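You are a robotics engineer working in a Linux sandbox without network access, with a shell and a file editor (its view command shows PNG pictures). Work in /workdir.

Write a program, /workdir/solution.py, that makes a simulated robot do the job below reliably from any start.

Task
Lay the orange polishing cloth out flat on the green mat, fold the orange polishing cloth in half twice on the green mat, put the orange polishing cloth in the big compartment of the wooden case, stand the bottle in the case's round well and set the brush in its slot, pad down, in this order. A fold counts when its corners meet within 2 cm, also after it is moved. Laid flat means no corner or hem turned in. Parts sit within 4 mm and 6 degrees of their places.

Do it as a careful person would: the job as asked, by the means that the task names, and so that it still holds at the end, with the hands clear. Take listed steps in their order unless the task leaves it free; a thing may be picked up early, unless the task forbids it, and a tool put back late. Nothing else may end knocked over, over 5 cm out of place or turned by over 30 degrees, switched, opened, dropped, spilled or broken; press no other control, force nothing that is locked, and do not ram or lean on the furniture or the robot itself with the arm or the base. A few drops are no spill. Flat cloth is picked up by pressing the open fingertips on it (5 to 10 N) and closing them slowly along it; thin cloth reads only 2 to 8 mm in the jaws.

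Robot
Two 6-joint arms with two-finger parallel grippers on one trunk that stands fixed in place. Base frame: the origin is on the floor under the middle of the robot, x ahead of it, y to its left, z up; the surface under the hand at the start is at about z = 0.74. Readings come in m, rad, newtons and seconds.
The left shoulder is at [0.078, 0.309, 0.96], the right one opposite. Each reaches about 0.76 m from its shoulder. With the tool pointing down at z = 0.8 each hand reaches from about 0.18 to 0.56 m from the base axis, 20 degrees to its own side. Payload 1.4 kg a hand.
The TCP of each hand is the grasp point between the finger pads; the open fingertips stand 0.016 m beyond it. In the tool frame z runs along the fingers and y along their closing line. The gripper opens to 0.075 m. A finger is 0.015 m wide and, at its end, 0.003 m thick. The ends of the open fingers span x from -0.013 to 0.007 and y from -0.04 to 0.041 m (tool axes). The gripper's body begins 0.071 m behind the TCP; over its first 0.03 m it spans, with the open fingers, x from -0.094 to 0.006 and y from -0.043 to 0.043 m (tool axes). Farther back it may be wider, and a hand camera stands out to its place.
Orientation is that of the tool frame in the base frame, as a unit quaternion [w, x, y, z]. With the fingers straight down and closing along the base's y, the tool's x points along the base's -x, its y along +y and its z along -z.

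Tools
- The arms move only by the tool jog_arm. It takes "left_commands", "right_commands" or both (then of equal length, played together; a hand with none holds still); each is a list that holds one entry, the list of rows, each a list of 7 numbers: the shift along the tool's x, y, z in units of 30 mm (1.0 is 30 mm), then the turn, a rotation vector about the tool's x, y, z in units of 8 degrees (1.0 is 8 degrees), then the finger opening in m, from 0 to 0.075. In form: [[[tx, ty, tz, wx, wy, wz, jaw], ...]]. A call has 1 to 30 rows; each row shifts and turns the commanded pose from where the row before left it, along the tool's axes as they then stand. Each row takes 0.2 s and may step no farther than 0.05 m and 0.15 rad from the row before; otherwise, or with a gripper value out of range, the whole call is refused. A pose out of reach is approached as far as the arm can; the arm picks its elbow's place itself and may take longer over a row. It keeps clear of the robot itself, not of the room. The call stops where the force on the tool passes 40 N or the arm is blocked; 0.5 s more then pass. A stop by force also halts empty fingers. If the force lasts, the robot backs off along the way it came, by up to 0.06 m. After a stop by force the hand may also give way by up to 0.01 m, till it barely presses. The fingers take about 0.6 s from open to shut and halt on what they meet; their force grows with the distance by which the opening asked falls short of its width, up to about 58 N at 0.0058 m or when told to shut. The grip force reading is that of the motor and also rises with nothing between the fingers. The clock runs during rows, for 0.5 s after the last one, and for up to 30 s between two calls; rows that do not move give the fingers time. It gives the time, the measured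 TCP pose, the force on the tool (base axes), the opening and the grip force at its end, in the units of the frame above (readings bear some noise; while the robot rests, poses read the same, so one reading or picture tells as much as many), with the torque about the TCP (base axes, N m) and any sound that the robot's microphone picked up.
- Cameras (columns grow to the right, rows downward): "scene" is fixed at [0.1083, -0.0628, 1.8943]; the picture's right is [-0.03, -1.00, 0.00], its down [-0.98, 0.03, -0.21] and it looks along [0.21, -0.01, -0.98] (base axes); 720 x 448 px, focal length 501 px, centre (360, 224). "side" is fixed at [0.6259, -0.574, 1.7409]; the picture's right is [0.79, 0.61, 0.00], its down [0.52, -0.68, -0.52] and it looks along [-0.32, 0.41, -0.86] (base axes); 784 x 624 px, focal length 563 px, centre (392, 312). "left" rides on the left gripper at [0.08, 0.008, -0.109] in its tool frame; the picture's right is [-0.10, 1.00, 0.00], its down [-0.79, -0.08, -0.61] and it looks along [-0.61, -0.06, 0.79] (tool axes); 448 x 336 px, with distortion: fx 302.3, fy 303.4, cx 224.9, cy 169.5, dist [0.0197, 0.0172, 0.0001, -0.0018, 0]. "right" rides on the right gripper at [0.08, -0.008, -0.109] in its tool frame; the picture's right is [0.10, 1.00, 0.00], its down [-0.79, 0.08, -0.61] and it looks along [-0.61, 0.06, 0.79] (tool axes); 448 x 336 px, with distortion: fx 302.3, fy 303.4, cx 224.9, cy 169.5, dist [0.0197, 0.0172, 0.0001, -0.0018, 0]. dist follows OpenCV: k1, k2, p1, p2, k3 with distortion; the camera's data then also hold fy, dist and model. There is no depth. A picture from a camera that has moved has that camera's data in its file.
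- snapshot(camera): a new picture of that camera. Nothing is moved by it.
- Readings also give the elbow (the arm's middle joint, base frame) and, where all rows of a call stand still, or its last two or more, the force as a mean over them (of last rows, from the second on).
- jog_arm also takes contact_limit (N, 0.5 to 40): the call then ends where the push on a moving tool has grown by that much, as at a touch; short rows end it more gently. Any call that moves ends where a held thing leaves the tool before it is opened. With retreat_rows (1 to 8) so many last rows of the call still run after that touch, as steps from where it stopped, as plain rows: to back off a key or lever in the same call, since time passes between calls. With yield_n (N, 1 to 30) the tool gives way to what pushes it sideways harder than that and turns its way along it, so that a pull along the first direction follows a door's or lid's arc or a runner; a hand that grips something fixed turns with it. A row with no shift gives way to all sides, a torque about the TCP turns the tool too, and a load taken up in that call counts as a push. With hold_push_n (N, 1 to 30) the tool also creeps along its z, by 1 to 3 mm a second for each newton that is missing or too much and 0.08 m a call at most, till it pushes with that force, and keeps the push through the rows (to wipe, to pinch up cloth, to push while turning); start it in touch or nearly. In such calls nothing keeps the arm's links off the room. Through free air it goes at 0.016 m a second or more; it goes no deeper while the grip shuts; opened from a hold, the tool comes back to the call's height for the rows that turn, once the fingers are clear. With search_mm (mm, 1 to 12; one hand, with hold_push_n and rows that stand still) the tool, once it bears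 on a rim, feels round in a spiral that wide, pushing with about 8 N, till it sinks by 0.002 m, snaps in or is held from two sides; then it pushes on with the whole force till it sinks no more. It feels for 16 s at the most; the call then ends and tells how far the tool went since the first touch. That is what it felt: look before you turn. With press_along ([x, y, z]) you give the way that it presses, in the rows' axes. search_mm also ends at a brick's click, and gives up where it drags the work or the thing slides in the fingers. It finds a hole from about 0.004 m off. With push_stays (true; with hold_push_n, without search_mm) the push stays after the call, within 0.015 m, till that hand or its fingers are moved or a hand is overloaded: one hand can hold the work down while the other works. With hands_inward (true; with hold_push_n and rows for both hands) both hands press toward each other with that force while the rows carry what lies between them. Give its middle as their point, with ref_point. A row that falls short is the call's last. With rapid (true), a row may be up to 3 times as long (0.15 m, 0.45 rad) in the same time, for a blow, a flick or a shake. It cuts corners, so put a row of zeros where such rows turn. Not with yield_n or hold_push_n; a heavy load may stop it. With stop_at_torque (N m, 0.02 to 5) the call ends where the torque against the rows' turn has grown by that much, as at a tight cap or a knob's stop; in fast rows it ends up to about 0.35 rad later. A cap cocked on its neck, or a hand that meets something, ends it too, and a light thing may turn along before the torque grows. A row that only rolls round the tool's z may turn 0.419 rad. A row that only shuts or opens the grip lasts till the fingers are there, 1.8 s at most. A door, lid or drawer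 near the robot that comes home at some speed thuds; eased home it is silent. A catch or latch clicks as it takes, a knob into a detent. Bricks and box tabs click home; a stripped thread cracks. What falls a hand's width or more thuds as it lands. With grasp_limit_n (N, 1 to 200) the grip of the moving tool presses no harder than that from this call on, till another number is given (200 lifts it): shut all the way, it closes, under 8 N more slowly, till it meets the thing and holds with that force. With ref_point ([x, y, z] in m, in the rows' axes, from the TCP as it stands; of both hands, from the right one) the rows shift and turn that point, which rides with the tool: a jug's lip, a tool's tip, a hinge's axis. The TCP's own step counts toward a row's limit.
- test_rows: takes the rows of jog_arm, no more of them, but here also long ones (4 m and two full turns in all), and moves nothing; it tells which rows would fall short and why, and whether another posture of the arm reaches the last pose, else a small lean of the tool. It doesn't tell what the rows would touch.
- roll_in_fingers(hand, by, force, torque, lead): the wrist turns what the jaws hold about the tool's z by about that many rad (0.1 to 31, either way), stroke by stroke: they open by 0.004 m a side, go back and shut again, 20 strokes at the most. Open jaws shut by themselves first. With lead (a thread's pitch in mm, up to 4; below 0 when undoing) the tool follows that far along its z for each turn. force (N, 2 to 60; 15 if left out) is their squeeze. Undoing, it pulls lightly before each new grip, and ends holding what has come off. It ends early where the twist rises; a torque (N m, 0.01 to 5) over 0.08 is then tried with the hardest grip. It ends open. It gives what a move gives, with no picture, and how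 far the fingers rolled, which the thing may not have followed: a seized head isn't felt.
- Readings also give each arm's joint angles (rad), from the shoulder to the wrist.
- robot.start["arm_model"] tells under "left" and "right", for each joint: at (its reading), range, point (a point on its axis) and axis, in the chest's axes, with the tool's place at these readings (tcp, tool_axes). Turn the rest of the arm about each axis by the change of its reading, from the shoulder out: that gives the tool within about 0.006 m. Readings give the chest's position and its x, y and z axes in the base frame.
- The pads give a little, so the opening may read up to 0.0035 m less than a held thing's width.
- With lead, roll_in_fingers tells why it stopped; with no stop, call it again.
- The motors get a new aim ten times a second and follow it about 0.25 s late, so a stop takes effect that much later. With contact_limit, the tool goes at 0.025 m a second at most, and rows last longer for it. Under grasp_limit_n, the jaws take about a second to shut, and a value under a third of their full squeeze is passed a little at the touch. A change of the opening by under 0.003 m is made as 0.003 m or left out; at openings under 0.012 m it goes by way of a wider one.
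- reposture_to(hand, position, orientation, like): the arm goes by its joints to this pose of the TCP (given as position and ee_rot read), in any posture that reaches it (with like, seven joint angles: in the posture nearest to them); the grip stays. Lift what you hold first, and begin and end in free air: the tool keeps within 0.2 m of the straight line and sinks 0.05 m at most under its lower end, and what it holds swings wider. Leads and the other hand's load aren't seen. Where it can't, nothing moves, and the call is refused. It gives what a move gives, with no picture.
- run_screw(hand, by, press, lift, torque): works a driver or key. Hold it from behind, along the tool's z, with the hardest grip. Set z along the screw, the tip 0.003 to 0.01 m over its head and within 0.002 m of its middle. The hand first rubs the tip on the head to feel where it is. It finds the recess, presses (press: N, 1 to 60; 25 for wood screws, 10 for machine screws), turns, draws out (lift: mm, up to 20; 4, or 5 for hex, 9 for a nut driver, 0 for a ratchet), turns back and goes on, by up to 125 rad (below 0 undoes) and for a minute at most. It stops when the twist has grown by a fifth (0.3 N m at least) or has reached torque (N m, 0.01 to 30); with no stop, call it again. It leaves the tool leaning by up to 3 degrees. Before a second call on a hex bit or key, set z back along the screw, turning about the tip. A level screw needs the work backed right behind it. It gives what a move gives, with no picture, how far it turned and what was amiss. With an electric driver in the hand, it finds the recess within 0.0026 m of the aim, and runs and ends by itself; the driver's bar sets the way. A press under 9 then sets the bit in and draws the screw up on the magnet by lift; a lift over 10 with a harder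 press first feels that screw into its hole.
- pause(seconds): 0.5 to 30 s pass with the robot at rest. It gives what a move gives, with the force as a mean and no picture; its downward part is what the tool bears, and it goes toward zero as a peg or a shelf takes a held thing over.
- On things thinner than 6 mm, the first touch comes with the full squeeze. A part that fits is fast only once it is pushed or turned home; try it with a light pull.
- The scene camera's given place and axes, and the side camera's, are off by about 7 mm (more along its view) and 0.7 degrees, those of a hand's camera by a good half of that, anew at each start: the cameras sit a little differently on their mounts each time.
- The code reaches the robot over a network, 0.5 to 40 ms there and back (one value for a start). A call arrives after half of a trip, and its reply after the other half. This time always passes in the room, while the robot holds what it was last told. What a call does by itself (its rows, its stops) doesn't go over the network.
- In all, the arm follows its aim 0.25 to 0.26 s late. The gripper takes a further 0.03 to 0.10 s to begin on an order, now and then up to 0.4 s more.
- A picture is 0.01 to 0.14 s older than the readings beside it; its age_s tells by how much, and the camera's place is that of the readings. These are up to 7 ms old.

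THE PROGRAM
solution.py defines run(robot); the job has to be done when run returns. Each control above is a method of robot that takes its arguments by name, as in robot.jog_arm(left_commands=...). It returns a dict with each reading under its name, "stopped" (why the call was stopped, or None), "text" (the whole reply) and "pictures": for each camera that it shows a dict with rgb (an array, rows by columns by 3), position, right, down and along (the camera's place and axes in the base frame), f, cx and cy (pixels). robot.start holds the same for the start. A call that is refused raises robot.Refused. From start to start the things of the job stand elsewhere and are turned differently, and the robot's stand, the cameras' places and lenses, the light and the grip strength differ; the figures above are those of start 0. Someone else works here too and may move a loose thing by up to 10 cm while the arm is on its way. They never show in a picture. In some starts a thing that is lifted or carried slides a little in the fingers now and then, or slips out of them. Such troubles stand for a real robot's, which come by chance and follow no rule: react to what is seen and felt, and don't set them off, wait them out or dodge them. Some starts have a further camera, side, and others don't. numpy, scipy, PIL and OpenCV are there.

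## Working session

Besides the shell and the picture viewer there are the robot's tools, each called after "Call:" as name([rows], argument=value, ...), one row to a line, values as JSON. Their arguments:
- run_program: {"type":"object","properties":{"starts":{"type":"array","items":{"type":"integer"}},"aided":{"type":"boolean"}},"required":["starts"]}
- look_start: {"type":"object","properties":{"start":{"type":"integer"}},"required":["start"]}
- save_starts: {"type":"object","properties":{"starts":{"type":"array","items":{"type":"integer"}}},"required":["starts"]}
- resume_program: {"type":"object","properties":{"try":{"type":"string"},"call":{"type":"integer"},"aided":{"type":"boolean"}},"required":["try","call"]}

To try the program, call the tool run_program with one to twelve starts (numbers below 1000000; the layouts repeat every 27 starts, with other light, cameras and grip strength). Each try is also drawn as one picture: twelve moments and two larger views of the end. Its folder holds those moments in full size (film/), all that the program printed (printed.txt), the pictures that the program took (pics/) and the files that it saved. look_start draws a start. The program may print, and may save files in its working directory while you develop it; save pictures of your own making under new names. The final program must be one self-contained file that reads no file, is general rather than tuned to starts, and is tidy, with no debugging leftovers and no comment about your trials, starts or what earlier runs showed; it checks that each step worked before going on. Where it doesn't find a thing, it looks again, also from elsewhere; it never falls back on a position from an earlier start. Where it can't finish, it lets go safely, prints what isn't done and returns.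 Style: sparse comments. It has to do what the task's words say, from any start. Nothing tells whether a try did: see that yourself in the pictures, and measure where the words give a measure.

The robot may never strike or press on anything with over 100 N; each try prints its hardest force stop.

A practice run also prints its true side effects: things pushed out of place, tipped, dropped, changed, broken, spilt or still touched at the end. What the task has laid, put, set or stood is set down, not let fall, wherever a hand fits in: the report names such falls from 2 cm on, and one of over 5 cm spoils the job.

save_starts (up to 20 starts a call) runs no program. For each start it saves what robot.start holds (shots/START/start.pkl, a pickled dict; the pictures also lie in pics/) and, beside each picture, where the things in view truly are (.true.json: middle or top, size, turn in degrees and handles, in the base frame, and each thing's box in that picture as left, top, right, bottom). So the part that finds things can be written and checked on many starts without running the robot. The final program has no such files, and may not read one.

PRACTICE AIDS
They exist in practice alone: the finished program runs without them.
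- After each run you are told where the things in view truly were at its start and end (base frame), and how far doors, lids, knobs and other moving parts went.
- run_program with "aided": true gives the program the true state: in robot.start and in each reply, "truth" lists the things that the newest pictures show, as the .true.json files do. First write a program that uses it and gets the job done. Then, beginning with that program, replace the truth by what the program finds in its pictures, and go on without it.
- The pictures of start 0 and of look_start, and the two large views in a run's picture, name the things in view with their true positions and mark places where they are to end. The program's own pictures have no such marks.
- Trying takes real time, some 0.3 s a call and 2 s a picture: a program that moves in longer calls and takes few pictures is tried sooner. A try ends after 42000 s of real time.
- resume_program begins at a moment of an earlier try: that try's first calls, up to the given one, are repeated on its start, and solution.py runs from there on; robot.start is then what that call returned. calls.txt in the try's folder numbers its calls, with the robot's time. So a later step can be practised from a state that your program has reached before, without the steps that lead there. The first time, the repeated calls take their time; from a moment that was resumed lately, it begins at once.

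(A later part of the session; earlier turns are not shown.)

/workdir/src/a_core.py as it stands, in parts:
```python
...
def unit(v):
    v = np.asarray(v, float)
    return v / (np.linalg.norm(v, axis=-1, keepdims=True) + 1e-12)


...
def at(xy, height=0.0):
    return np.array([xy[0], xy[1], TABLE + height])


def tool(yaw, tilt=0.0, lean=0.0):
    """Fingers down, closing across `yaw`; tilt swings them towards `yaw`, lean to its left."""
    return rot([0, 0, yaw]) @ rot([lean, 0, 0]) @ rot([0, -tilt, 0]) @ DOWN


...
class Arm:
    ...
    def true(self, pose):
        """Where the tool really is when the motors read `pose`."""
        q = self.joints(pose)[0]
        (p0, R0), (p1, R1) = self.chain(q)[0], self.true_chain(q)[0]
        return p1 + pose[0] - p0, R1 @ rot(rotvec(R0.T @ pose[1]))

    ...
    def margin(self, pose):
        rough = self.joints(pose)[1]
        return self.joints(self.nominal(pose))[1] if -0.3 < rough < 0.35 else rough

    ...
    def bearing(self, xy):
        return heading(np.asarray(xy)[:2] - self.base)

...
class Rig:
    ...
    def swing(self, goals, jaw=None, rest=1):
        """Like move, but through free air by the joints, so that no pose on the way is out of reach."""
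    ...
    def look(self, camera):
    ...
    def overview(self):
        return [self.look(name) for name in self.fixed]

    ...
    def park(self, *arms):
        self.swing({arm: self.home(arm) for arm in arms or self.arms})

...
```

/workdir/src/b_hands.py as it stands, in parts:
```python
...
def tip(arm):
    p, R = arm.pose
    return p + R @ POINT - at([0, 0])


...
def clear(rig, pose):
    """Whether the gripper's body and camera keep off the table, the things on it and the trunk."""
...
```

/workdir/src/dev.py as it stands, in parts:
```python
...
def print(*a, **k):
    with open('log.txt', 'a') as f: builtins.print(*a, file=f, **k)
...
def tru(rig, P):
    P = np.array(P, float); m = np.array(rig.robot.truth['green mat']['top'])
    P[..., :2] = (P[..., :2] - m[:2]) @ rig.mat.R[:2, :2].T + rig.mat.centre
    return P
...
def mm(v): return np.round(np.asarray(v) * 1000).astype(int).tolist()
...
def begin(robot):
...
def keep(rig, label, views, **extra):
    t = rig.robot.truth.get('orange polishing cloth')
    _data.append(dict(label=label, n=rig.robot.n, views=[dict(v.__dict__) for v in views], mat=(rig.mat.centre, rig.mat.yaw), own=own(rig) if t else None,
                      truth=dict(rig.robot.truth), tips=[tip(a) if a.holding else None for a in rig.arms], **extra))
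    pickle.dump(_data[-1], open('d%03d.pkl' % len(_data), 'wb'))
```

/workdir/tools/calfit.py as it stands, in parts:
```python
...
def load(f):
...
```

```bash
cd /workdir && cat src/c_see.py src/d_spread.py
```

```text
# ---------------------------------------------------------------- seeing the cloth

SIDE = 0.25


def grow(mask, size):
    return cv2.dilate(mask.astype(np.uint8), np.ones((size, size), np.uint8)) > 0


def cloth_pixels(view):
    """Masks of the cloth and of the bare table or mat; everything else hides the table."""
    red, yellow, light = np.moveaxis(chroma(view.rgb) - view.wood, -1, 0)
    cloth = (red > 0.09 + 0.3 * np.maximum(yellow, 0)) & (light > -1.2)
    mat = red < -0.42
    border = grow(cloth, 5) & grow(mat, 5)
    cloth |= border & (red > -0.1) & (yellow > -0.25) & ~grow(~cloth & ~border & (np.abs(red) < 0.1), 3)
    bare = (mat | border | (np.abs(red - 0.3 * yellow) < 0.1) & (yellow > -0.17)) & ~cloth
    return cloth, bare


class Corner:
    """A bend of the outline, with straight lines fitted to both its sides."""

    def __init__(self, shape, index):
        ring, step = shape.ring, shape.spacing
        self.index = index
        self.sides, self.lengths, lines, rough, known = [], [], [], [], []
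        for sense in (1, -1):
            run = (index + sense * np.arange(int(0.27 / step))) % len(ring)
            near = slice(int(0.007 / step), int(0.034 / step))
            mean, along = fit_line(ring[run[near]])
            lines.append((mean, along))
            rough.append(np.std(cross(along, ring[run[near]] - mean)))
            known.append(shape.sure[run[:near.stop]].mean())
            length = 0.034
            while length < 0.26 and shape.sure[run[int(length / step)]]:
                points = ring[run[near.start:int((length + 0.008) / step)]]
                mean, along = fit_line(points)
                if np.abs(cross(along, points - mean)).max() > 0.002 + 0.015 * length:
                    break
                length += 0.008
            self.sides.append(lines[-1][1])
            self.lengths.append(length)
        (p, u), (q, v) = lines
        self.angle = np.arccos(np.clip(u @ v, -1, 1))
        self.xy = p + u * cross(q - p, v) / cross(u, v) if abs(cross(u, v)) > 0.3 else ring[index]
        self.inward = unit(u + v)
        self.blunt = np.linalg.norm(ring - self.xy, axis=1).min()
        self.rough, self.known = max(rough), min(known)
        self.cost = ((self.angle - np.pi / 2) / 0.17) ** 2 + (self.blunt / (0.001 + shape.grain)) ** 2
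        self.cost += (self.rough / 0.0007) ** 2 + 10 * (1 - self.known) + sum(0.03 / n for n in self.lengths)


def cross(a, b):
    return a[..., 0] * b[..., 1] - a[..., 1] * b[..., 0]


def fit_line(points):
    mean = points.mean(0)
    along = np.linalg.svd(points - mean, full_matrices=False)[2][0]
    return mean, along * np.sign(along @ (points[-1] - points[0]) + 1e-12)


class Shape:
    """The cloth's outline on the table, as these views show it."""

    def __init__(self, views, grid, hidden=(), height=0.001):
        self.grid, points = grid, grid.points(height)
        seen, free = [], []
        for view in views:
            cloth, bare = cloth_pixels(view)
            seen.append(view.sample(cv2.GaussianBlur(cloth.astype(np.float32), (0, 0), 0.6), points))
            free.append(view.sample(cv2.GaussianBlur(bare.astype(np.float32), (0, 0), 0.6), points))
        self.grain = min(norm(v.pos - points[len(points) // 2, len(points) // 2]) / v.K[0, 0] for v in views)
        self.bare = np.max(free, 0) > 0.5
        mask = (np.max(seen, 0) > 0.5) & ~self.bare
        for centre, half, _ in hidden:
            mask &= (np.abs(grid.xy - centre) > half).any(-1)
        self.mask = ndi.binary_fill_holes(largest(ndi.binary_opening(mask, iterations=1)))
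        self.area = self.mask.sum() * grid.step ** 2
        self.corners = []
        if self.area < 0.001:
            return
        self.centre = grid.xy[self.mask].mean(0)
        ring = cv2.findContours(self.mask.astype(np.uint8), cv2.RETR_EXTERNAL, cv2.CHAIN_APPROX_NONE)[0][0][:, 0, ::-1]
        ring = ndi.gaussian_filter1d(grid.origin + ring * grid.step, 1.0, axis=0, mode="wrap")
        run = np.r_[0, np.cumsum(np.linalg.norm(np.roll(ring, -1, 0) - ring, axis=1))]
        self.spacing = 0.001
        even = np.arange(0, run[-1], self.spacing)
        ring = np.stack([np.interp(even, run, np.r_[c, c[0]]) for c in ring.T], 1)
        self.ring = ring = ring if cross(ring, np.roll(ring, -1, 0)).sum() > 0 else ring[::-1]
        along = unit(np.roll(ring, -8, 0) - np.roll(ring, 8, 0))
        self.inward = np.c_[-along[:, 1], along[:, 0]]
        self.sure = grid.value(self.bare, ring - self.inward * (0.002 + 1.5 * self.grain)) > 0.5
        ahead, behind = unit(np.roll(ring, -18, 0) - ring), unit(ring - np.roll(ring, 18, 0))
        bend = np.arctan2(cross(behind, ahead), (behind * ahead).sum(1))
        peaks = np.nonzero((bend > 0.6) & (bend == ndi.maximum_filter1d(bend, 25, mode="wrap")))[0]
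        self.corners = sorted((Corner(self, i) for i in peaks), key=lambda c: c.cost)

    def box(self):
        """The four outermost points, by their signs along x and y, and how far the outline strays from their sides."""
        yaw = wrap(np.radians(cv2.minAreaRect(self.ring.astype(np.float32))[2]), np.pi / 2)
        keys = (1, 1), (-1, 1), (-1, -1), (1, -1)
        points = np.array([self.ring[np.argmax(self.ring @ way(yaw + heading(key)))] for key in keys])
        outside = cross(self.ring[:, None] - points, unit(np.roll(points, -1, 0) - points)).max(1)
        return dict(zip(keys, points)), np.abs(outside).max()

    def misfit(self, size):
        """The pose of the rectangle of this size that fits best, and the outline's greatest distance from it."""
        centre, half = self.centre, np.array(size) / 2
        yaw = wrap(np.radians(cv2.minAreaRect(self.ring.astype(np.float32))[2]), np.pi / 2)
        for _ in range(4):
            axes = rot([0, 0, yaw])[:2, :2]
            local = (self.ring - centre) @ axes
            over = np.abs(local) - half
            out = axes.T[np.argmax(over, 1)] * np.sign(local[np.arange(len(local)), np.argmax(over, 1)])[:, None]
            step = np.linalg.lstsq(np.c_[out, cross(self.ring - centre, out)], over.max(1), rcond=None)[0]
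            centre, yaw = centre + step[:2], yaw + step[2]
        blunt = [np.linalg.norm(local - half * key, axis=1).min() - self.grain for key in product((-1, 1), repeat=2)]
        return centre, yaw, max(np.abs(over.max(1)).max(), *blunt)


# ---------------------------------------------------------------- spreading the cloth

HEM = 0.008


def survey(rig):
    views = rig.overview()
    shape = Shape(views, Grid(rig.mat.point(0, -0.1), 0.48, 0.0015), rig.obstacles)
    keep(rig, 'survey', views)  # DEV
    return shape


def lane(rig):
    """Where across the mat both arms work best."""
    return np.clip(-rig.mat.centre[1], -0.035, 0.035)


def inside(xy, inward, closing, gap):
    """The spot nearest to a corner at which both open fingertips stand on the cloth."""
    sides = [way(heading(inward) + turn) for turn in (-np.pi / 4, np.pi / 4)]
    return xy + sum(u * (HEM + 0.003 * abs(cross(u, closing)) + gap / 2 * abs(u @ closing)) for u in sides)


def closer(rig, arm, xy, inward):
    """The corner near `xy` as the hand's camera shows it, or None if there is no cloth there."""
    view = rig.look(arm)
    close = Shape([view], Grid(xy, 0.09, 0.0007), rig.obstacles)
    keep(rig, 'close', [view], xy=xy, corner=True)  # DEV
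    if close.area < 0.001 or np.linalg.norm(close.ring - xy, axis=1).min() > 0.02:
        return None
    for c in close.corners:
        if norm(c.xy - xy) < 0.015 and c.known > 0.5 and c.blunt < 0.01:
            return c.xy, c.inward
    return close.ring[np.argmin(np.linalg.norm(close.ring - xy, axis=1))], inward


def take(rig, corners, gap=GAP, slack=0.7):
    """Each arm pinches its corner (xy, inward, turn), the ridge being turned from the corner's middle line."""
    def places(arms):
        found = {}
        for arm in arms:
            xy, inward, turn = corners[arm]
            ridge = heading(inward) + turn
            R = pinch_tool(rig, arm, inside(xy, inward, way(ridge + np.pi / 2), gap), ridge, slack,
                           0.3 * (len(corners) - 1))
            if R is None:
                print('   no tool', arm.side, mm(xy - rig.mat.centre))  # DEV
                return None
            found[arm] = inside(xy, inward, R[:2, 1], gap), R
            arm.body = wrap(heading(inward) - facing(R))
        return found

    corners = dict(corners)
    for _ in range(3):
        arms = [arm for arm in corners if not arm.holding]
        plan = places(arms)
        if plan is None or not hover(rig, {arm: ((xy + corners[arm][0]) / 2, R) for arm, (xy, R) in plan.items()}, gap):
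            return False
        for arm in arms:
            seen = closer(rig, arm, *corners[arm][:2])
            if seen is None:
                print('   not there')  # DEV
                return False
            corners[arm] = (*seen, corners[arm][2])
        plan = places(arms)
        if plan is None:
            return False
        ok = pinch(rig, plan, gap)
        for arm in arms: d = np.linalg.norm(_data[-1]['own'][:, :2] - corners[arm][0], axis=1); print('   take', arm.side, mm(corners[arm][0] - rig.mat.centre), 'c%d miss %d' % (d.argmin(), 1000 * d.min()), 'body %.1f tilt %.2f gap %d' % (arm.body, np.arccos(-plan[arm][1][2, 2]), gap * 1000), 'w %d' % (arm.width * 1e4))  # DEV
        if ok:
            return True
        let_go(rig, [arm for arm in arms if not arm.holding])
        gap += 0.01
    return False


def release(rig, arms):
    let_go(rig, arms)
    rig.park(*arms)


def trail(rig, arm, length=0.33):
    """Lets the cloth hang from one hand and draws it out on the table, its tail towards the other arm."""
    mat, s = rig.mat, arm.sign
    start = mat.point(-0.10, -0.12 * s + (s < 0) * 0.04)
    start[1] = np.clip(start[1], -0.16, 0.06)
    along = unit([0.42, 0.9 * s])
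    yaw = heading(-along) - arm.body
    here = tip(arm)
    carry(rig, {arm: [[*(here[:2] + start) / 2, length - 0.05, yaw], [*start, length + 0.02, yaw]]}, rest=2)
    carry(rig, {arm: [[*(start + along * 0.13), length - 0.08, yaw],
                      [*(start + along * (length + 0.04)), 0.035 + 0.015 * s, yaw]]}, speed=0.15, least=0.45)


def sweep(rig, span, path, inward, across=None, **options):
    """Takes both hands abreast through waypoints (x on the mat, height)."""
    across = lane(rig) if across is None else across
    carry(rig, {arm: [[*rig.mat.point(x, across + arm.sign * span / 2), height, -arm.sign * inward - arm.body]
                      for x, height in path] for arm in rig.arms}, **options)


def lay(rig, span, depth, away, inward):
    """Lets the cloth hang between both hands and draws it down on the mat, away from the robot or towards it."""
    start, end = (-0.16, 0.085) if away else (min(0.18, 0.71 - rig.mat.centre[0]), -0.085)
    now = norm((tip(rig.left) - tip(rig.right))[:2])
    sweep(rig, min(now, span), [(0.0, depth + 0.02)], inward, least=0.4)
    sweep(rig, span, [(start, depth + 0.025)], inward, least=0.4, rest=2)
    say(rig, '  hang %.3f' % norm(tip(rig.left) - tip(rig.right)))  # DEV
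    sweep(rig, span, [(start + 0.4 * (end - start), depth - 0.035), (end, 0.015)], inward, speed=0.15, least=0.4)


def put_down(rig):
    """Lets go of the two near corners so that the pinches come undone."""
    places = {}
    for arm in rig.arms:
        xy = tip(arm)[:2]
        places[arm] = xy, pinch_tool(rig, arm, xy, facing(arm.aim[1]), 0.3, 0.3)
    if all(R is not None for _, R in places.values()):
        iron(rig, places, shift=(-0.022, 0))
    release(rig, rig.arms)


def first_hold(rig, shape, tried):
    for c, arm in product(shape.corners, (rig.right, rig.left)):
        fresh = all(norm(c.xy - xy) > 0.015 for xy in tried)
        if fresh and c.known > 0.5 and pinch_tool(rig, arm, c.xy + 0.03 * c.inward, heading(c.inward)) is not None:
            tried.append(c.xy)
            return take(rig, {arm: (c.xy, c.inward, 0)}, 0.04)
    tried.clear()
    return False


def second_corner(rig, holder):
    """From any hold on the cloth to a hold on two neighbouring corners."""
    trail(rig, holder)
    free, shape, grip = rig.other(holder), survey(rig), tip(holder)[:2]
    far = np.linalg.norm(shape.ring - grip, axis=1)
    say(rig, 'trail %s far %.3f' % (holder.side, far.max()))  # DEV
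    tails = [(c.xy, c.inward) for c in shape.corners if norm(c.xy - grip) > far.max() - 0.03]
    xy, inward = tails[0] if tails else (shape.ring[np.argmax(far)], shape.inward[np.argmax(far)])
    if not take(rig, {free: (xy, inward, 0)}, 0.036):
        return False
    lay(rig, norm((tip(free) - tip(holder))[:2]) + 0.015, 0.19, True, np.pi / 2)
    release(rig, [holder])
    holder, free = free, holder
    shape, grip = survey(rig), tip(holder)[:2]
    say(rig, 'folded')  # DEV
    print('   corners', [(mm(c.xy - rig.mat.centre), mm(norm(c.xy - grip)), round(float(c.cost), 1), round(float(max(u @ unit(grip - c.xy) for u in c.sides)), 2), 'T' if np.linalg.norm(own(rig)[:, :2] - c.xy, axis=1).min() < 0.01 else '') for c in shape.corners[:3]])  # DEV
    for c in shape.corners:
        edge = max(c.sides, key=lambda u: u @ (grip - c.xy))
        if (0.185 < norm(c.xy - grip) < 0.25 and c.cost < 25 and edge @ unit(grip - c.xy) > 0.93
                and c.xy[0] < grip[0] - 0.08):
            return take(rig, {free: (c.xy, c.inward, np.pi / 4 * np.sign(cross(c.inward, edge)))})
    return False


def stretch(rig, shape):
    """Drags the corners, two opposite ones at a time, to where those of the flat cloth belong."""
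    centre = np.array([-0.008, lane(rig)])
    done = None
    for _ in range(4):
        corners, _ = shape.box()
        moves = {key: rig.mat.point(*(centre + np.array(key) * (SIDE / 2 + 0.002))) - xy for key, xy in corners.items()}
        misfit = shape.misfit((SIDE, SIDE))[2]
        say(rig, '  stretch misfit %d moves %d' % (1000 * misfit, 1000 * max(map(norm, moves.values()))))  # DEV
        if misfit < 0.006 and max(map(norm, moves.values())) < 0.012:
            break
        k = -done if done else max((1, -1), key=lambda k: max(moves[-k, 1] @ [-k, 1], moves[k, -1] @ [k, -1]))
        stroke(rig, {arm: (corners[key] - 0.014 * np.array(key), corners[key] - 0.014 * np.array(key) + moves[key], 3.0)
                     for arm, key in ((rig.left, (-k, 1)), (rig.right, (k, -1)))})
        shape, done = survey(rig), k
    return shape


def is_flat(rig, shape):
    return (shape.misfit((SIDE, SIDE))[2] < 0.007
            and (np.abs(rig.mat.local(shape.ring)) < MAT_HALF + 0.002).all())


def relay(rig, shape):
    """Takes a half spread cloth by its near edge and lays it anew; turned over if that edge is not clean."""
    corners, _ = shape.box()
    along = unit(corners[-1, 1] - corners[-1, -1])
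    clean = norm(corners[-1, 1] - corners[-1, -1]) > 0.225 and all(
        any(norm(c.xy - corners[-1, s]) < 0.012 and c.cost < 12 for c in shape.corners) for s in (1, -1))
    say(rig, 'relay clean %s' % clean)  # DEV
    if take(rig, {arm: (corners[-1, arm.sign], way(heading(along) - np.pi / 2 - arm.sign * np.pi / 4), -arm.sign * np.pi / 4)
                  for arm in rig.arms}, slack=0.4):
        lay(rig, norm((tip(rig.left) - tip(rig.right))[:2]) + 0.004, 0.2, not clean, np.pi / 4)
        if clean:
            put_down(rig)
    release(rig, rig.arms)


def spread(rig):
    tried, relays = [], 0
    for _ in range(30):
        try:
            holder = next((arm for arm in rig.arms if arm.holding), None)
            if holder:
                release(rig, [rig.other(holder)])
                if second_corner(rig, holder):
                    lay(rig, 0.2, 0.2, False, np.pi / 4)
                    put_down(rig)
                    relays = 0
                continue
            rig.park()
            shape = survey(rig)
            say(rig, 'free area %.2f stray %d' % (shape.area / SIDE ** 2, 1000 * shape.box()[1]))  # DEV
            if shape.area > 0.75 * SIDE ** 2 and shape.box()[1] < 0.02:
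                shape = stretch(rig, shape)
                if is_flat(rig, shape):
                    return shape
            if shape.area > 0.65 * SIDE ** 2 and relays < 3:
                relays += 1
                relay(rig, shape)
            else:
                first_hold(rig, shape, tried)
        except Slipped as slip:
            print(slip)  # DEV
            pass
    raise Failed("the cloth would not lie flat")
```

```bash
cd /workdir && cat src/dev.py src/exp8.py src/x_util.py src/exp15.py src/exp16.py src/exp17.py tools/build.py tools/side.py tools/raw.py tools/seq.py tools/off.py; ls runs | tail -20; ls runs/027_start5
```

```text
# ---- DEV
import pickle, base64, time as _time
np.set_printoptions(precision=3, suppress=True, linewidth=170)
import builtins
def print(*a, **k):
    with open('log.txt', 'a') as f: builtins.print(*a, file=f, **k)
LIMIT = 600
class Spy:
    def __init__(s, robot):
        s.r = robot; s.start = robot.start; s.Refused = robot.Refused; s.truth = {}; s.n = 0; s.t = 0
        s.note(robot.start)
    def note(s, r):
        for x in r.get('truth', []): s.truth[x['name']] = x
        s.t = r.get('time', s.t)
    def __getattr__(s, k):
        def f(**kw):
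            if s.t > LIMIT: raise Failed('dev limit')
            r = getattr(s.r, k)(**kw); s.n += 1; s.note(r)
            if k == 'jog_arm':
                for l in r['text'].split('\n'):
                    if 'out of reach' in l: print('   !', s.n, l[:170])
                if r['stopped'] and 'contact_limit' not in kw: print('   ! stopped', s.n, r['stopped'])
            return r
        return f
def tru(rig, P):
    P = np.array(P, float); m = np.array(rig.robot.truth['green mat']['top'])
    P[..., :2] = (P[..., :2] - m[:2]) @ rig.mat.R[:2, :2].T + rig.mat.centre
    return P
def own(rig): return tru(rig, rig.robot.truth['orange polishing cloth']['own_corners'])
def mm(v): return np.round(np.asarray(v) * 1000).astype(int).tolist()
_states = {}
def checkpoint(rig, **extra):
    _states[rig.robot.n] = dict(mat=(rig.mat.centre, rig.mat.yaw), fixed=rig.fixed, wood=rig.wood, obstacles=rig.obstacles, extra=extra, truth=dict(rig.robot.truth),
        arms=[(a.error, a.command, a.jaw, a.holding, a.body) for a in rig.arms])
    pickle.dump(_states, open('state.pkl', 'wb'))
def say(rig, what, look=False, **extra):
    if look: keep(rig, what, rig.overview()[::-1])
    checkpoint(rig, **extra)
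    t = rig.robot.truth.get('orange polishing cloth')
    if t is None: print('[%d %.0fs] %s' % (rig.robot.n, rig.robot.t, what)); return
    print('[%d %.0fs] %s open %.2f top %d' % (rig.robot.n, rig.robot.t, what, t['lies_open'], 1000 * (t['top_z'] - TABLE)),
          str(mm(own(rig) - at(rig.mat.centre))).replace(' ', ''), 'w', mm([a.width * 10 for a in rig.arms]))
    if t['top_z'] < 0.7: raise Failed('fell')
def begin(robot):
    rig = Rig(Spy(robot))
    if RESUME:
        n, s = pickle.loads(base64.b64decode(RESUME))
        rig.mat = Mat(*s['mat']); rig.fixed = s['fixed']; rig.robot.n = n
        rig.robot.truth = {**s['truth'], **rig.robot.truth}
        for a, z in zip(rig.arms, s['arms']): a.error, a.command, a.jaw, a.holding, a.body = z
        rig.wood, rig.obstacles = s['wood'], s['obstacles']
        rig.extra = s['extra']
    else:
        rig.calibrate(); say(rig, 'cal')
    return rig
def run(robot):
    try: main(robot)
    except Exception:
        import traceback; print('EXC', traceback.format_exc().strip().split('\n')[-1], [(f.name, f.lineno) for f in traceback.extract_tb(__import__('sys').exc_info()[2])][1:-2])
_data = []
def keep(rig, label, views, **extra):
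    t = rig.robot.truth.get('orange polishing cloth')
    _data.append(dict(label=label, n=rig.robot.n, views=[dict(v.__dict__) for v in views], mat=(rig.mat.centre, rig.mat.yaw), own=own(rig) if t else None,
                      truth=dict(rig.robot.truth), tips=[tip(a) if a.holding else None for a in rig.arms], **extra))
    pickle.dump(_data[-1], open('d%03d.pkl' % len(_data), 'wb'))
def main(robot):
    rig = begin(robot)
    rig.obstacles = [(rig.mat.point(-0.04, 0.365), np.array([0.0975, 0.1675]), 0.035)]
    spread(rig)
    say(rig, 'FLAT')
def near_pinch(rig, e=0.012):
    P = own(rig)[:, :2]
    i, j = sorted(np.argsort(P[:, 0])[:2], key=lambda i: -P[i, 1])
    u = unit(P[i] - P[j]); n = np.array([u[1], -u[0]])
    places = {}
    for arm, k in ((rig.left, i), (rig.right, j)):
        spot = P[k] - arm.sign * u * e + n * (0.007 + GAP / 2)
        R = pinch_tool(rig, arm, spot, heading(u), 0.3, least=0.15, beside=rig.home(rig.other(arm)))
        places[arm] = spot, R
        print('  tool', arm.side, round(facing(R), 2), round(np.arccos(-R[2, 2]), 2))
    hover(rig, places, GAP)
    ok = pinch(rig, places)
    for arm in rig.arms: arm.body = wrap(facing(places[arm][1]) - heading(u))
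    say(rig, 'pinched', True)
    if not ok: raise Failed('pinch')
    return norm(places[rig.left][0] - places[rig.right][0])

def edge_path(rig, span, path, speed=0.15, least=0.2, middle=None, **kw):
    mat = rig.mat
    middle = np.clip(-mat.centre[1], -0.03, 0.03) if middle is None else middle
    carry(rig, {arm: [[*mat.point(x, middle + arm.sign * span / 2), h, np.pi / 2 + arm.body] for x, h in path] for arm in rig.arms}, speed=speed, least=least, **kw)
    return {arm: mat.point(path[-1][0], middle + arm.sign * span / 2) for arm in rig.arms}


def by_place(rig):
    P = own(rig)[:, :2]; L = rig.mat.local(P) - rig.mat.local(P).mean(0)
    return {(sx, sy): P[np.argmax(L @ [sx, sy])] for sx in (-1, 1) for sy in (-1, 1)}
def mid_fold(rig, rows=8, gap=GAP, push=7):
    mat = rig.mat
    C = by_place(rig)
    ends = {arm: (C[1, arm.sign] + C[-1, arm.sign]) / 2 for arm in rig.arms}
    u = unit(ends[rig.left] - ends[rig.right])
    places = {}
    for arm in rig.arms:
        spot = ends[arm] - arm.sign * u * 0.014
        places[arm] = spot, pinch_tool(rig, arm, spot, heading(u), 0.3, least=0.15, beside=rig.home(rig.other(arm)))
        arm.body = wrap(facing(places[arm][1]) - heading(u))
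    hover(rig, places, gap)
    ok = pinch(rig, places, gap, push, rows=rows)
    say(rig, 'pinched', True)
    if not ok: raise Failed('pinch')
    span = norm(places[rig.left][0] - places[rig.right][0])
    x, y = mat.local((ends[rig.left] + ends[rig.right]) / 2)
    kw = dict(middle=y, least=0.2, speed=0.1)
    edge_path(rig, span, [(x, 0.125), (0.06, 0.125)], rest=3, **kw)
    say(rig, 'hang', True)
    edge_path(rig, span, [(0.0, 0.075), (-0.07, 0.012)], **kw)
    say(rig, 'laid', True)
    for a in rig.arms: a.holding = 0
    rig.grip(rig.arms, 0.03, 3)
    say(rig, 'open', True)
    edge_path(rig, span, [(-0.09, 0.02), (-0.10, 0.07)], **kw)
    rig.park()
    say(rig, 'free', True)
def main(robot):
    rig = begin(robot); mat = rig.mat
    rig.look('scene')
    span = norm(tip(rig.left) - tip(rig.right)); x, y = mat.local((tip(rig.left) + tip(rig.right)) / 2)
    print('span', span)
    for k in range(3):
        rig.grip(rig.arms, 0, 2); say(rig, 'wait', True)
    kw = dict(middle=y, least=0.2, speed=0.1)
    rig.grip(rig.arms, 0, 3, grasp_limit_n=10); say(rig, 'soft', True)
    rig.grip(rig.arms, 0, 3); say(rig, 'soft', True)
    print([a.grip for a in rig.arms])
    for d in (-0.012, 0.008, 0.016, 0):
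        edge_path(rig, span + d, [(x, 0.125)], rest=3, **kw)
        say(rig, 'span %.3f' % norm(tip(rig.left) - tip(rig.right)), True)
    rig.grip(rig.arms, 0, 3); say(rig, 'wait', True)
def main(robot):
    rig = begin(robot); mat = rig.mat
    rig.look('scene')
    # pin and smooth
    L, Rr = rig.left, rig.right
    pin, a, b = mat.point(0.02, -0.085), mat.point(0.022, 0.05), mat.point(0.025, 0.16)
    stroke(rig, {Rr: (pin, pin), L: (a, b)}, {Rr: 8, L: 2})
    rig.park(); say(rig, 'smooth', True)
    P = own(rig)[:, :2]
    arm = Rr
    spot = P.mean(0) + [-0.062, 0]
    R = pinch_tool(rig, arm, spot, 0, 0.0)
    hover(rig, {arm: (spot, R)}, 0.075)
    ok = pinch(rig, {arm: (spot, R)}, 0.075, push=12, rows=8)
    say(rig, 'pinched', True)
    carry(rig, {arm: [[*spot, 0.115, 0]]}, speed=0.1, least=0, rest=2)
    say(rig, 'lifted', True)
    carry(rig, {arm: [[*(spot + [0, 0.05]), 0.07, 0], [*(spot + [0, 0.12]), 0.012, 0]]}, speed=0.1, least=0)
    say(rig, 'down', True)
    let_go(rig, [arm])
    rig.park(); say(rig, 'free', True)
def restore(rig):
    mat = rig.mat
    for k in (1, -1):
        rig.look('scene'); C = by_place(rig)
        strokes = {}
        for arm, key in ((rig.left, (-k, 1)), (rig.right, (k, -1))):
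            goal = mat.point(key[0] * 0.127 - 0.005, key[1] * 0.127 + 0.02)
            inset = -np.array(key) * 0.015
            strokes[arm] = C[key] + inset, goal + inset
        if max(norm(a - b) for a, b in strokes.values()) > 0.008:
            stroke(rig, strokes); rig.park()
def main(robot):
    rig = begin(robot); mat = rig.mat
    rig.look('scene')
    for gap, push, rows in product((0.032, 0.04), (5, 10), (1, 6, 1, 6)):
        C = by_place(rig); places = {}
        for arm in rig.arms:
            inward = unit([1, -arm.sign])
            spot = C[-1, arm.sign] + inward * (gap / 2 + 0.009)
            places[arm] = spot, pinch_tool(rig, arm, spot, heading(inward), 0.1, least=0.3)
        hover(rig, places, gap)
        pinch(rig, places, gap, push, rows=rows)
        w = [a.width for a in rig.arms]
        keep(rig, 'held', [rig.look(rig.left)]); keep(rig, 'held', [rig.look(rig.right)])
        iron(rig, places, gap + 0.004)
        rig.park(); rig.look('scene'); D = by_place(rig)
        print('T gap %d push %d rows %d w %s moved %s' % (gap * 1000, push, rows, mm(np.array(w) * 10), mm([D[-1, s] - C[-1, s] for s in (1, -1)])))
        restore(rig); rig.look('scene')
        if rig.robot.truth['orange polishing cloth']['lies_open'] < 0.9: say(rig, 'spoilt', True); return
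import sys,pickle,base64,glob
# build.py part part ... [@run:n]
res='None';parts=[]
for a in sys.argv[1:]:
    if a[0]=='@':
        d,n=a[1:].split(':');n=int(n)
        res=repr(base64.b64encode(pickle.dumps((n,pickle.load(open(f'/workdir/runs/{d}/state.pkl','rb'))[n]))))
    else: parts.append(a)
s=''.join(open(f'/workdir/src/{p}.py').read() for p in parts)
if 'dev' in parts: s+='\nRESUME = '+res+'\n'
compile(s,'solution.py','exec')
open('/workdir/solution.py','w').write(s)
import sys,glob,pickle,os,numpy as np,cv2
sys.path.insert(0,'/workdir/tools')
from drawshape import mkview, Mat, at
# side.py cols W run [run..] : kept overview pictures, cropped round the mat
cols,W=int(sys.argv[1]),int(sys.argv[2]);ims=[];V=int(os.environ.get('V',0));H=float(os.environ.get('H',0.25))
labs=os.environ.get('L');labs=labs and labs.split(',')
for d in sys.argv[3:]:
    for f in sorted(glob.glob(d+'/d[0-9]*.pkl')):
        r=pickle.load(open(f,'rb'))
        if labs and r['label'].split()[0] not in labs: continue
        v=mkview(r['views'][min(V,len(r['views'])-1)])
        if v.rgb.shape[0]==336 and not labs: continue
        c=at(r['mat'][0]+[0,float(os.environ.get('Y',0))],0.04);u=v.project(c[None])[0];h=H*v.K[0,0]/np.linalg.norm(c-v.pos)
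        M=np.array([[W/2/h,0,W/2-u[0]*W/2/h],[0,W/2/h,W/2-u[1]*W/2/h]])
        im=cv2.warpAffine(v.rgb,M,(W,W),flags=cv2.INTER_CUBIC)[...,::-1].copy()
        cv2.putText(im,'%s %s %d'%(d.rstrip('/').split('start')[-1],r['label'],r['n']),(3,12),0,0.42,(255,255,255),1)
        ims.append(im)
if os.environ.get('S'): a,b=os.environ['S'].split(':');ims=ims[int(a):int(b)]
cols=min(cols,len(ims))
while len(ims)%cols: ims.append(np.zeros_like(ims[0]))
cv2.imwrite('/workdir/view/t.png',np.vstack([np.hstack(ims[i:i+cols]) for i in range(0,len(ims),cols)]))
import sys,glob,pickle,os,numpy as np,cv2
# raw.py run labels(comma) cols W [first last] : hand pictures, cropped round the fingers
d,labs,cols,W=sys.argv[1],sys.argv[2].split(','),int(sys.argv[3]),int(sys.argv[4])
ims=[]
for f in sorted(glob.glob(d+'/d0*.pkl')+glob.glob(d+'/d1*.pkl')):
    r=pickle.load(open(f,'rb'))
    if r['label'] in labs:
        im=r['views'][0]['rgb']
        if os.environ.get('CROP','1')=='1' and im.shape[0]==336: im=im[40:250,105:345]
        im=cv2.resize(im,(W,int(W*im.shape[0]/im.shape[1])),interpolation=cv2.INTER_CUBIC)[...,::-1].copy()
        cv2.putText(im,'%s %d'%(r['label'],r['n']),(3,12),0,0.4,(255,255,255),1)
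        ims.append(im)
if len(sys.argv)>5: ims=ims[int(sys.argv[5]):int(sys.argv[6])]
while len(ims)%cols: ims.append(np.zeros_like(ims[0]))
cv2.imwrite('/workdir/view/t.png',np.vstack([np.hstack(ims[i:i+cols]) for i in range(0,len(ims),cols)]))
from drawshape import *
# seq.py run-glob [label] : one row per run
ims=[];cols=int(os.environ.get('COLS',7));W=int(os.environ.get('W',190))
for d in sys.argv[2:]:
    row=[]
    for f in sorted(glob.glob(d+'/d0*.pkl')):
        r=pickle.load(open(f,'rb'))
        if r['label']!=sys.argv[1]: continue
        vs=[mkview(v) for v in r['views']];m=Mat(*r['mat'])
        ob=[(m.point(-0.04, 0.365), np.array([0.0975, 0.1675]), 0.035)]
        if r['label']=='close': sh=Shape(vs,Grid(r['xy'],0.09,0.0007),ob);half=None
        else: sh=Shape(vs,Grid(m.point(0,-0.1),0.48,0.0015),ob);half=0.2
        row.append(draw(sh,vs[0],r['own'],d.split('start')[-1]+':%d'%r['n'],W,3,half))
    row=row[-cols:]
    ims+=row+[np.zeros((W,W,3),np.uint8)]*(cols-len(row))
tile(ims,'/workdir/view/t.png',cols,W,W)
import sys,pickle,glob,json,os
src=''.join(open(f'/workdir/src/{p}.py').read() for p in os.environ.get('PARTS','a_core b_hands c_see').split())
exec(compile(src,'all','exec'))
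class R0: pass
def offrig(s):
    r=R0();r.start=pickle.load(open(f'/workdir/shots/{s}/start.pkl','rb'))
    rig=Rig(r);t={x['name']:x for x in json.load(open(f'/workdir/shots/{s}/pics/000_scene.true.json'))['things']}
    rig.truth=t;rig.mat=Mat(t['green mat']['top'][:2],0.0)
    rig.obstacles=[(rig.mat.point(-0.04, 0.365), np.array([0.0975, 0.1675]), 0.035)]
    for a in rig.arms: a.command=rig.home(a)
    return rig
017_start12
017_start17
017_start2
017_start21
017_start8
018_start1
019_start1
020_start1
021_start1
022_start1
023_start1
024_start1
025_start1
026_start1
027_start0
027_start12
027_start17
027_start21
027_start5
027_start8
calls.txt
d001.pkl
d002.pkl
d003.pkl
d004.pkl
d005.pkl
d006.pkl
d007.pkl
d008.pkl
d009.pkl
film
film.png
log.txt
pics
printed.txt
solution.py
state.pkl
```

```bash
cd /workdir && cat shots/0/pics/000_scene.true.json 2>/dev/null | head -c 5000 || ls shots/0; ls shots/0 shots/0/pics
```

```text
{"time_s": 0.0, "things": [{"name": "orange polishing cloth", "centre": [0.447, -0.444, 0.756], "corners": [[0.484, -0.562, 0.755], [0.53, -0.51, 0.741], [0.454, -0.349, 0.745], [0.411, -0.342, 0.741]], "top_z": 0.791, "own_corners": [[0.411, -0.342, 0.741], [0.452, -0.416, 0.741], [0.53, -0.51, 0.741], [0.487, -0.414, 0.741]], "lies_open": 0.26, "box": [469, 155, 559, 209]}, {"name": "green mat", "top": [0.475, -0.155, 0.74], "size": [0.36, 0.3], "yaw": -90.0}, {"name": "big compartment of the wooden case", "top": [0.435, 0.198, 0.75], "size": [0.166, 0.166], "yaw": -90.0}, {"name": "cleaner bottle", "centre": [0.5, 0.435, 0.789], "size": [0.034, 0.034, 0.098], "yaw": -43.0, "tilt": 0, "foot_top_z": [0.74, 0.838], "box": [122, 163, 151, 188]}, {"name": "record brush", "centre": [0.399, 0.332, 0.76], "size": [0.03, 0.096, 0.03], "yaw": -81.0, "tilt":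 0, "foot_top_z": [0.745, 0.775], "box": [173, 196, 194, 240]}, {"name": "cleaning job tray", "centre": [0.435, 0.21, 0.747], "size": [0.335, 0.195, 0.014], "yaw": -90.0, "tilt": 0, "foot_top_z": [0.74, 0.754], "box": [164, 160, 309, 246]}, {"name": "wooden case", "centre": [0.435, 0.168, 0.758], "size": [0.236, 0.176, 0.026], "yaw": -90.0, "tilt": 0, "foot_top_z": [0.745, 0.771], "box": [201, 162, 306, 240]}]}shots/0:
pics
start.pkl

shots/0/pics:
000_left.json
000_left.png
000_left.true.json
000_right.json
000_right.png
000_right.true.json
000_scene.json
000_scene.png
000_scene.true.json
000_side.json
000_side.png
000_side.true.json
```

View /workdir/start0/pics/000_side.png

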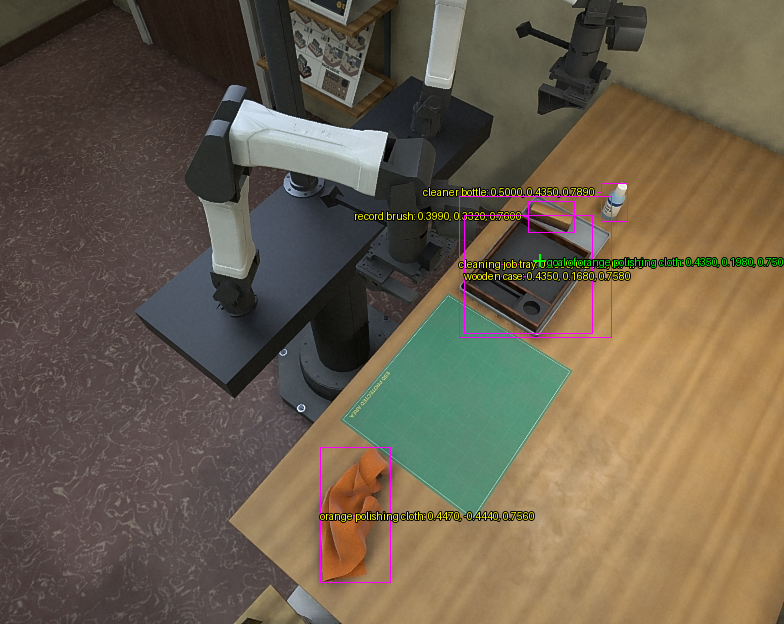

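View /workdir/start0/pics/000_left.png

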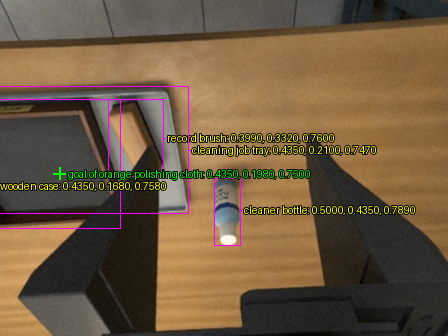

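```bash
cd /workdir && cat > src/exp18.py <<'E'
def main(robot):
    rig = begin(robot); mat = rig.mat; arm = rig.left
    keep(rig, 'over', rig.overview())
    rig.park(rig.right)
    T = rig.robot.truth
    spots = {'case': tru(rig, T['wooden case']['centre'])[:2], 'brush': tru(rig, T['record brush']['centre'])[:2], 'bottle': tru(rig, T['cleaner bottle']['centre'])[:2]}
    spots['well'] = spots['case'] + [0.05, -0.085]; spots['slot'] = spots['case'] + [-0.03, -0.085]
    for name in ('bottle', 'brush', 'case', 'slot', 'well'):
        xy = spots[name]
        for far, dy in ((0.36, 0), (0.27, 0)) if name != 'bottle' else ((0.36, 0), (0.33, 0.9), (0.33, -0.9)):
            for tilt in np.arange(-0.3, 0.6, 0.05):
                R = tool(arm.bearing(xy) * 0.5 + dy, tilt)
                p = at(xy, 0.02) - far * R @ unit([-0.36, 0, 1]) - R @ arm.lens
                if arm.margin((p, R)) > 0.08 and clear(rig, (p, R)): break
            rig.swing({arm: (p, R)})
            keep(rig, name, [rig.look(arm)], xy=xy)
            print(name, far, round(tilt, 2), mm(tip(arm)))
    rig.park()
E
python3 tools/build.py a_core b_hands c_see d_spread dev exp18 && python3 - <<'E'
import json
for s in range(27):
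    t={}
    for c in ('scene','left'):
        t.update({x['name']:x for x in json.load(open(f'/workdir/shots/{s}/pics/000_{c}.true.json'))['things']})
    m=t['green mat']['top']
    print(s,m[:2],t['green mat']['yaw'],*[(n[-6:],[round(t[n]['centre'][i]-m[i],3) for i in (0,1)],t[n]['yaw']) for n in ('wooden case','record brush','cleaner bottle') if n in t])
E
```

```text
0 [0.475, -0.155] -90.0 ('n case', [-0.04, 0.323], -90.0) (' brush', [-0.076, 0.487], -81.0) ('bottle', [0.025, 0.59], -43.0)
1 [0.525, -0.155] -90.0 ('n case', [-0.04, 0.323], -90.0) (' brush', [-0.076, 0.487], -81.0) ('bottle', [0.029, 0.576], 162.0)
2 [0.525, -0.005] -90.0 ('n case', [-0.04, 0.323], -90.0) (' brush', [-0.076, 0.487], -81.0) ('bottle', [0.015, 0.552], 124.0)
3 [0.525, -0.155] -90.0 ('n case', [-0.04, 0.323], -90.0) (' brush', [-0.076, 0.487], -81.0) ('bottle', [0.051, 0.575], 148.0)
4 [0.475, -0.155] -90.0 ('n case', [-0.04, 0.323], -90.0) (' brush', [-0.076, 0.487], -81.0) ('bottle', [0.025, 0.603], -172.0)
5 [0.475, 0.045] -90.0 ('n case', [-0.04, 0.323], -90.0) (' brush', [-0.076, 0.487], -81.0) ('bottle', [0.02, 0.601], -20.0)
6 [0.475, -0.105] -90.0 ('n case', [-0.04, 0.323], -90.0) (' brush', [-0.076, 0.487], -81.0) ('bottle', [0.024, 0.592], 25.0)
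7 [0.525, -0.155] -90.0 ('n case', [-0.04, 0.323], -90.0) (' brush', [-0.076, 0.487], -81.0) ('bottle', [0.003, 0.593], 37.0)
8 [0.425, -0.055] -90.0 ('n case', [-0.04, 0.323], -90.0) (' brush', [-0.076, 0.487], -81.0) ('bottle', [0.028, 0.598], -13.0)
9 [0.525, -0.105] -90.0 ('n case', [-0.04, 0.323], -90.0) (' brush', [-0.076, 0.487], -81.0) ('bottle', [-0.039, 0.601], -94.0)
10 [0.475, -0.105] -90.0 ('n case', [-0.04, 0.323], -90.0) (' brush', [-0.076, 0.487], -81.0) ('bottle', [0.02, 0.487], -75.0)
11 [0.475, -0.105] -90.0 ('n case', [-0.04, 0.323], -90.0) (' brush', [-0.076, 0.487], -81.0) ('bottle', [-0.031, 0.593], -121.0)
12 [0.475, -0.005] -90.0 ('n case', [-0.04, 0.323], -90.0) (' brush', [-0.076, 0.487], -81.0) ('bottle', [-0.003, 0.588], -25.0)
13 [0.475, -0.105] -90.0 ('n case', [-0.04, 0.323], -90.0) (' brush', [-0.076, 0.487], -81.0) ('bottle', [0.057, 0.57], -112.0)
14 [0.525, -0.055] -90.0 ('n case', [-0.04, 0.323], -90.0) (' brush', [-0.076, 0.487], -81.0) ('bottle', [-0.002, 0.598], -73.0)
15 [0.475, -0.055] -90.0 ('n case', [-0.04, 0.323], -90.0) (' brush', [-0.076, 0.487], -81.0) ('bottle', [0.05, 0.6], 158.0)
16 [0.425, -0.105] -90.0 ('n case', [-0.04, 0.323], -90.0) (' brush', [-0.076, 0.487], -81.0) ('bottle', [0.024, 0.594], -152.0)
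17 [0.525, -0.055] -90.0 ('n case', [-0.04, 0.323], -90.0) (' brush', [-0.076, 0.487], -81.0) ('bottle', [-0.054, 0.604], 42.0)
18 [0.525, -0.105] -90.0 ('n case', [-0.04, 0.323], -90.0) (' brush', [-0.076, 0.487], -81.0) ('bottle', [0.025, 0.594], 155.0)
19 [0.475, -0.155] -90.0 ('n case', [-0.04, 0.323], -90.0) (' brush', [-0.076, 0.487], -81.0) ('bottle', [-0.039, 0.578], 34.0)
20 [0.425, -0.005] -90.0 ('n case', [-0.04, 0.323], -90.0) (' brush', [-0.076, 0.487], -81.0) ('bottle', [0.043, 0.576], 158.0)
21 [0.575, -0.055] -90.0 ('n case', [-0.04, 0.323], -90.0) (' brush', [-0.076, 0.487], -81.0) ('bottle', [0.01, 0.573], -89.0)
22 [0.525, -0.055] -90.0 ('n case', [-0.04, 0.323], -90.0) (' brush', [-0.076, 0.487], -81.0) ('bottle', [0.01, 0.583], 131.0)
23 [0.525, -0.105] -90.0 ('n case', [-0.04, 0.323], -90.0) (' brush', [-0.076, 0.487], -81.0) ('bottle', [0.0, 0.581], 106.0)
24 [0.475, -0.055] -90.0 ('n case', [-0.04, 0.323], -90.0) (' brush', [-0.076, 0.487], -81.0) ('bottle', [0.023, 0.567], -99.0)
25 [0.475, -0.105] -90.0 ('n case', [-0.04, 0.323], -90.0) (' brush', [-0.076, 0.487], -81.0) ('bottle', [-0.053, 0.583], 26.0)
26 [0.525, -0.155] -90.0 ('n case', [-0.04, 0.323], -90.0) (' brush', [-0.076, 0.487], -81.0) ('bottle', [0.02, 0.487], -75.0)
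```

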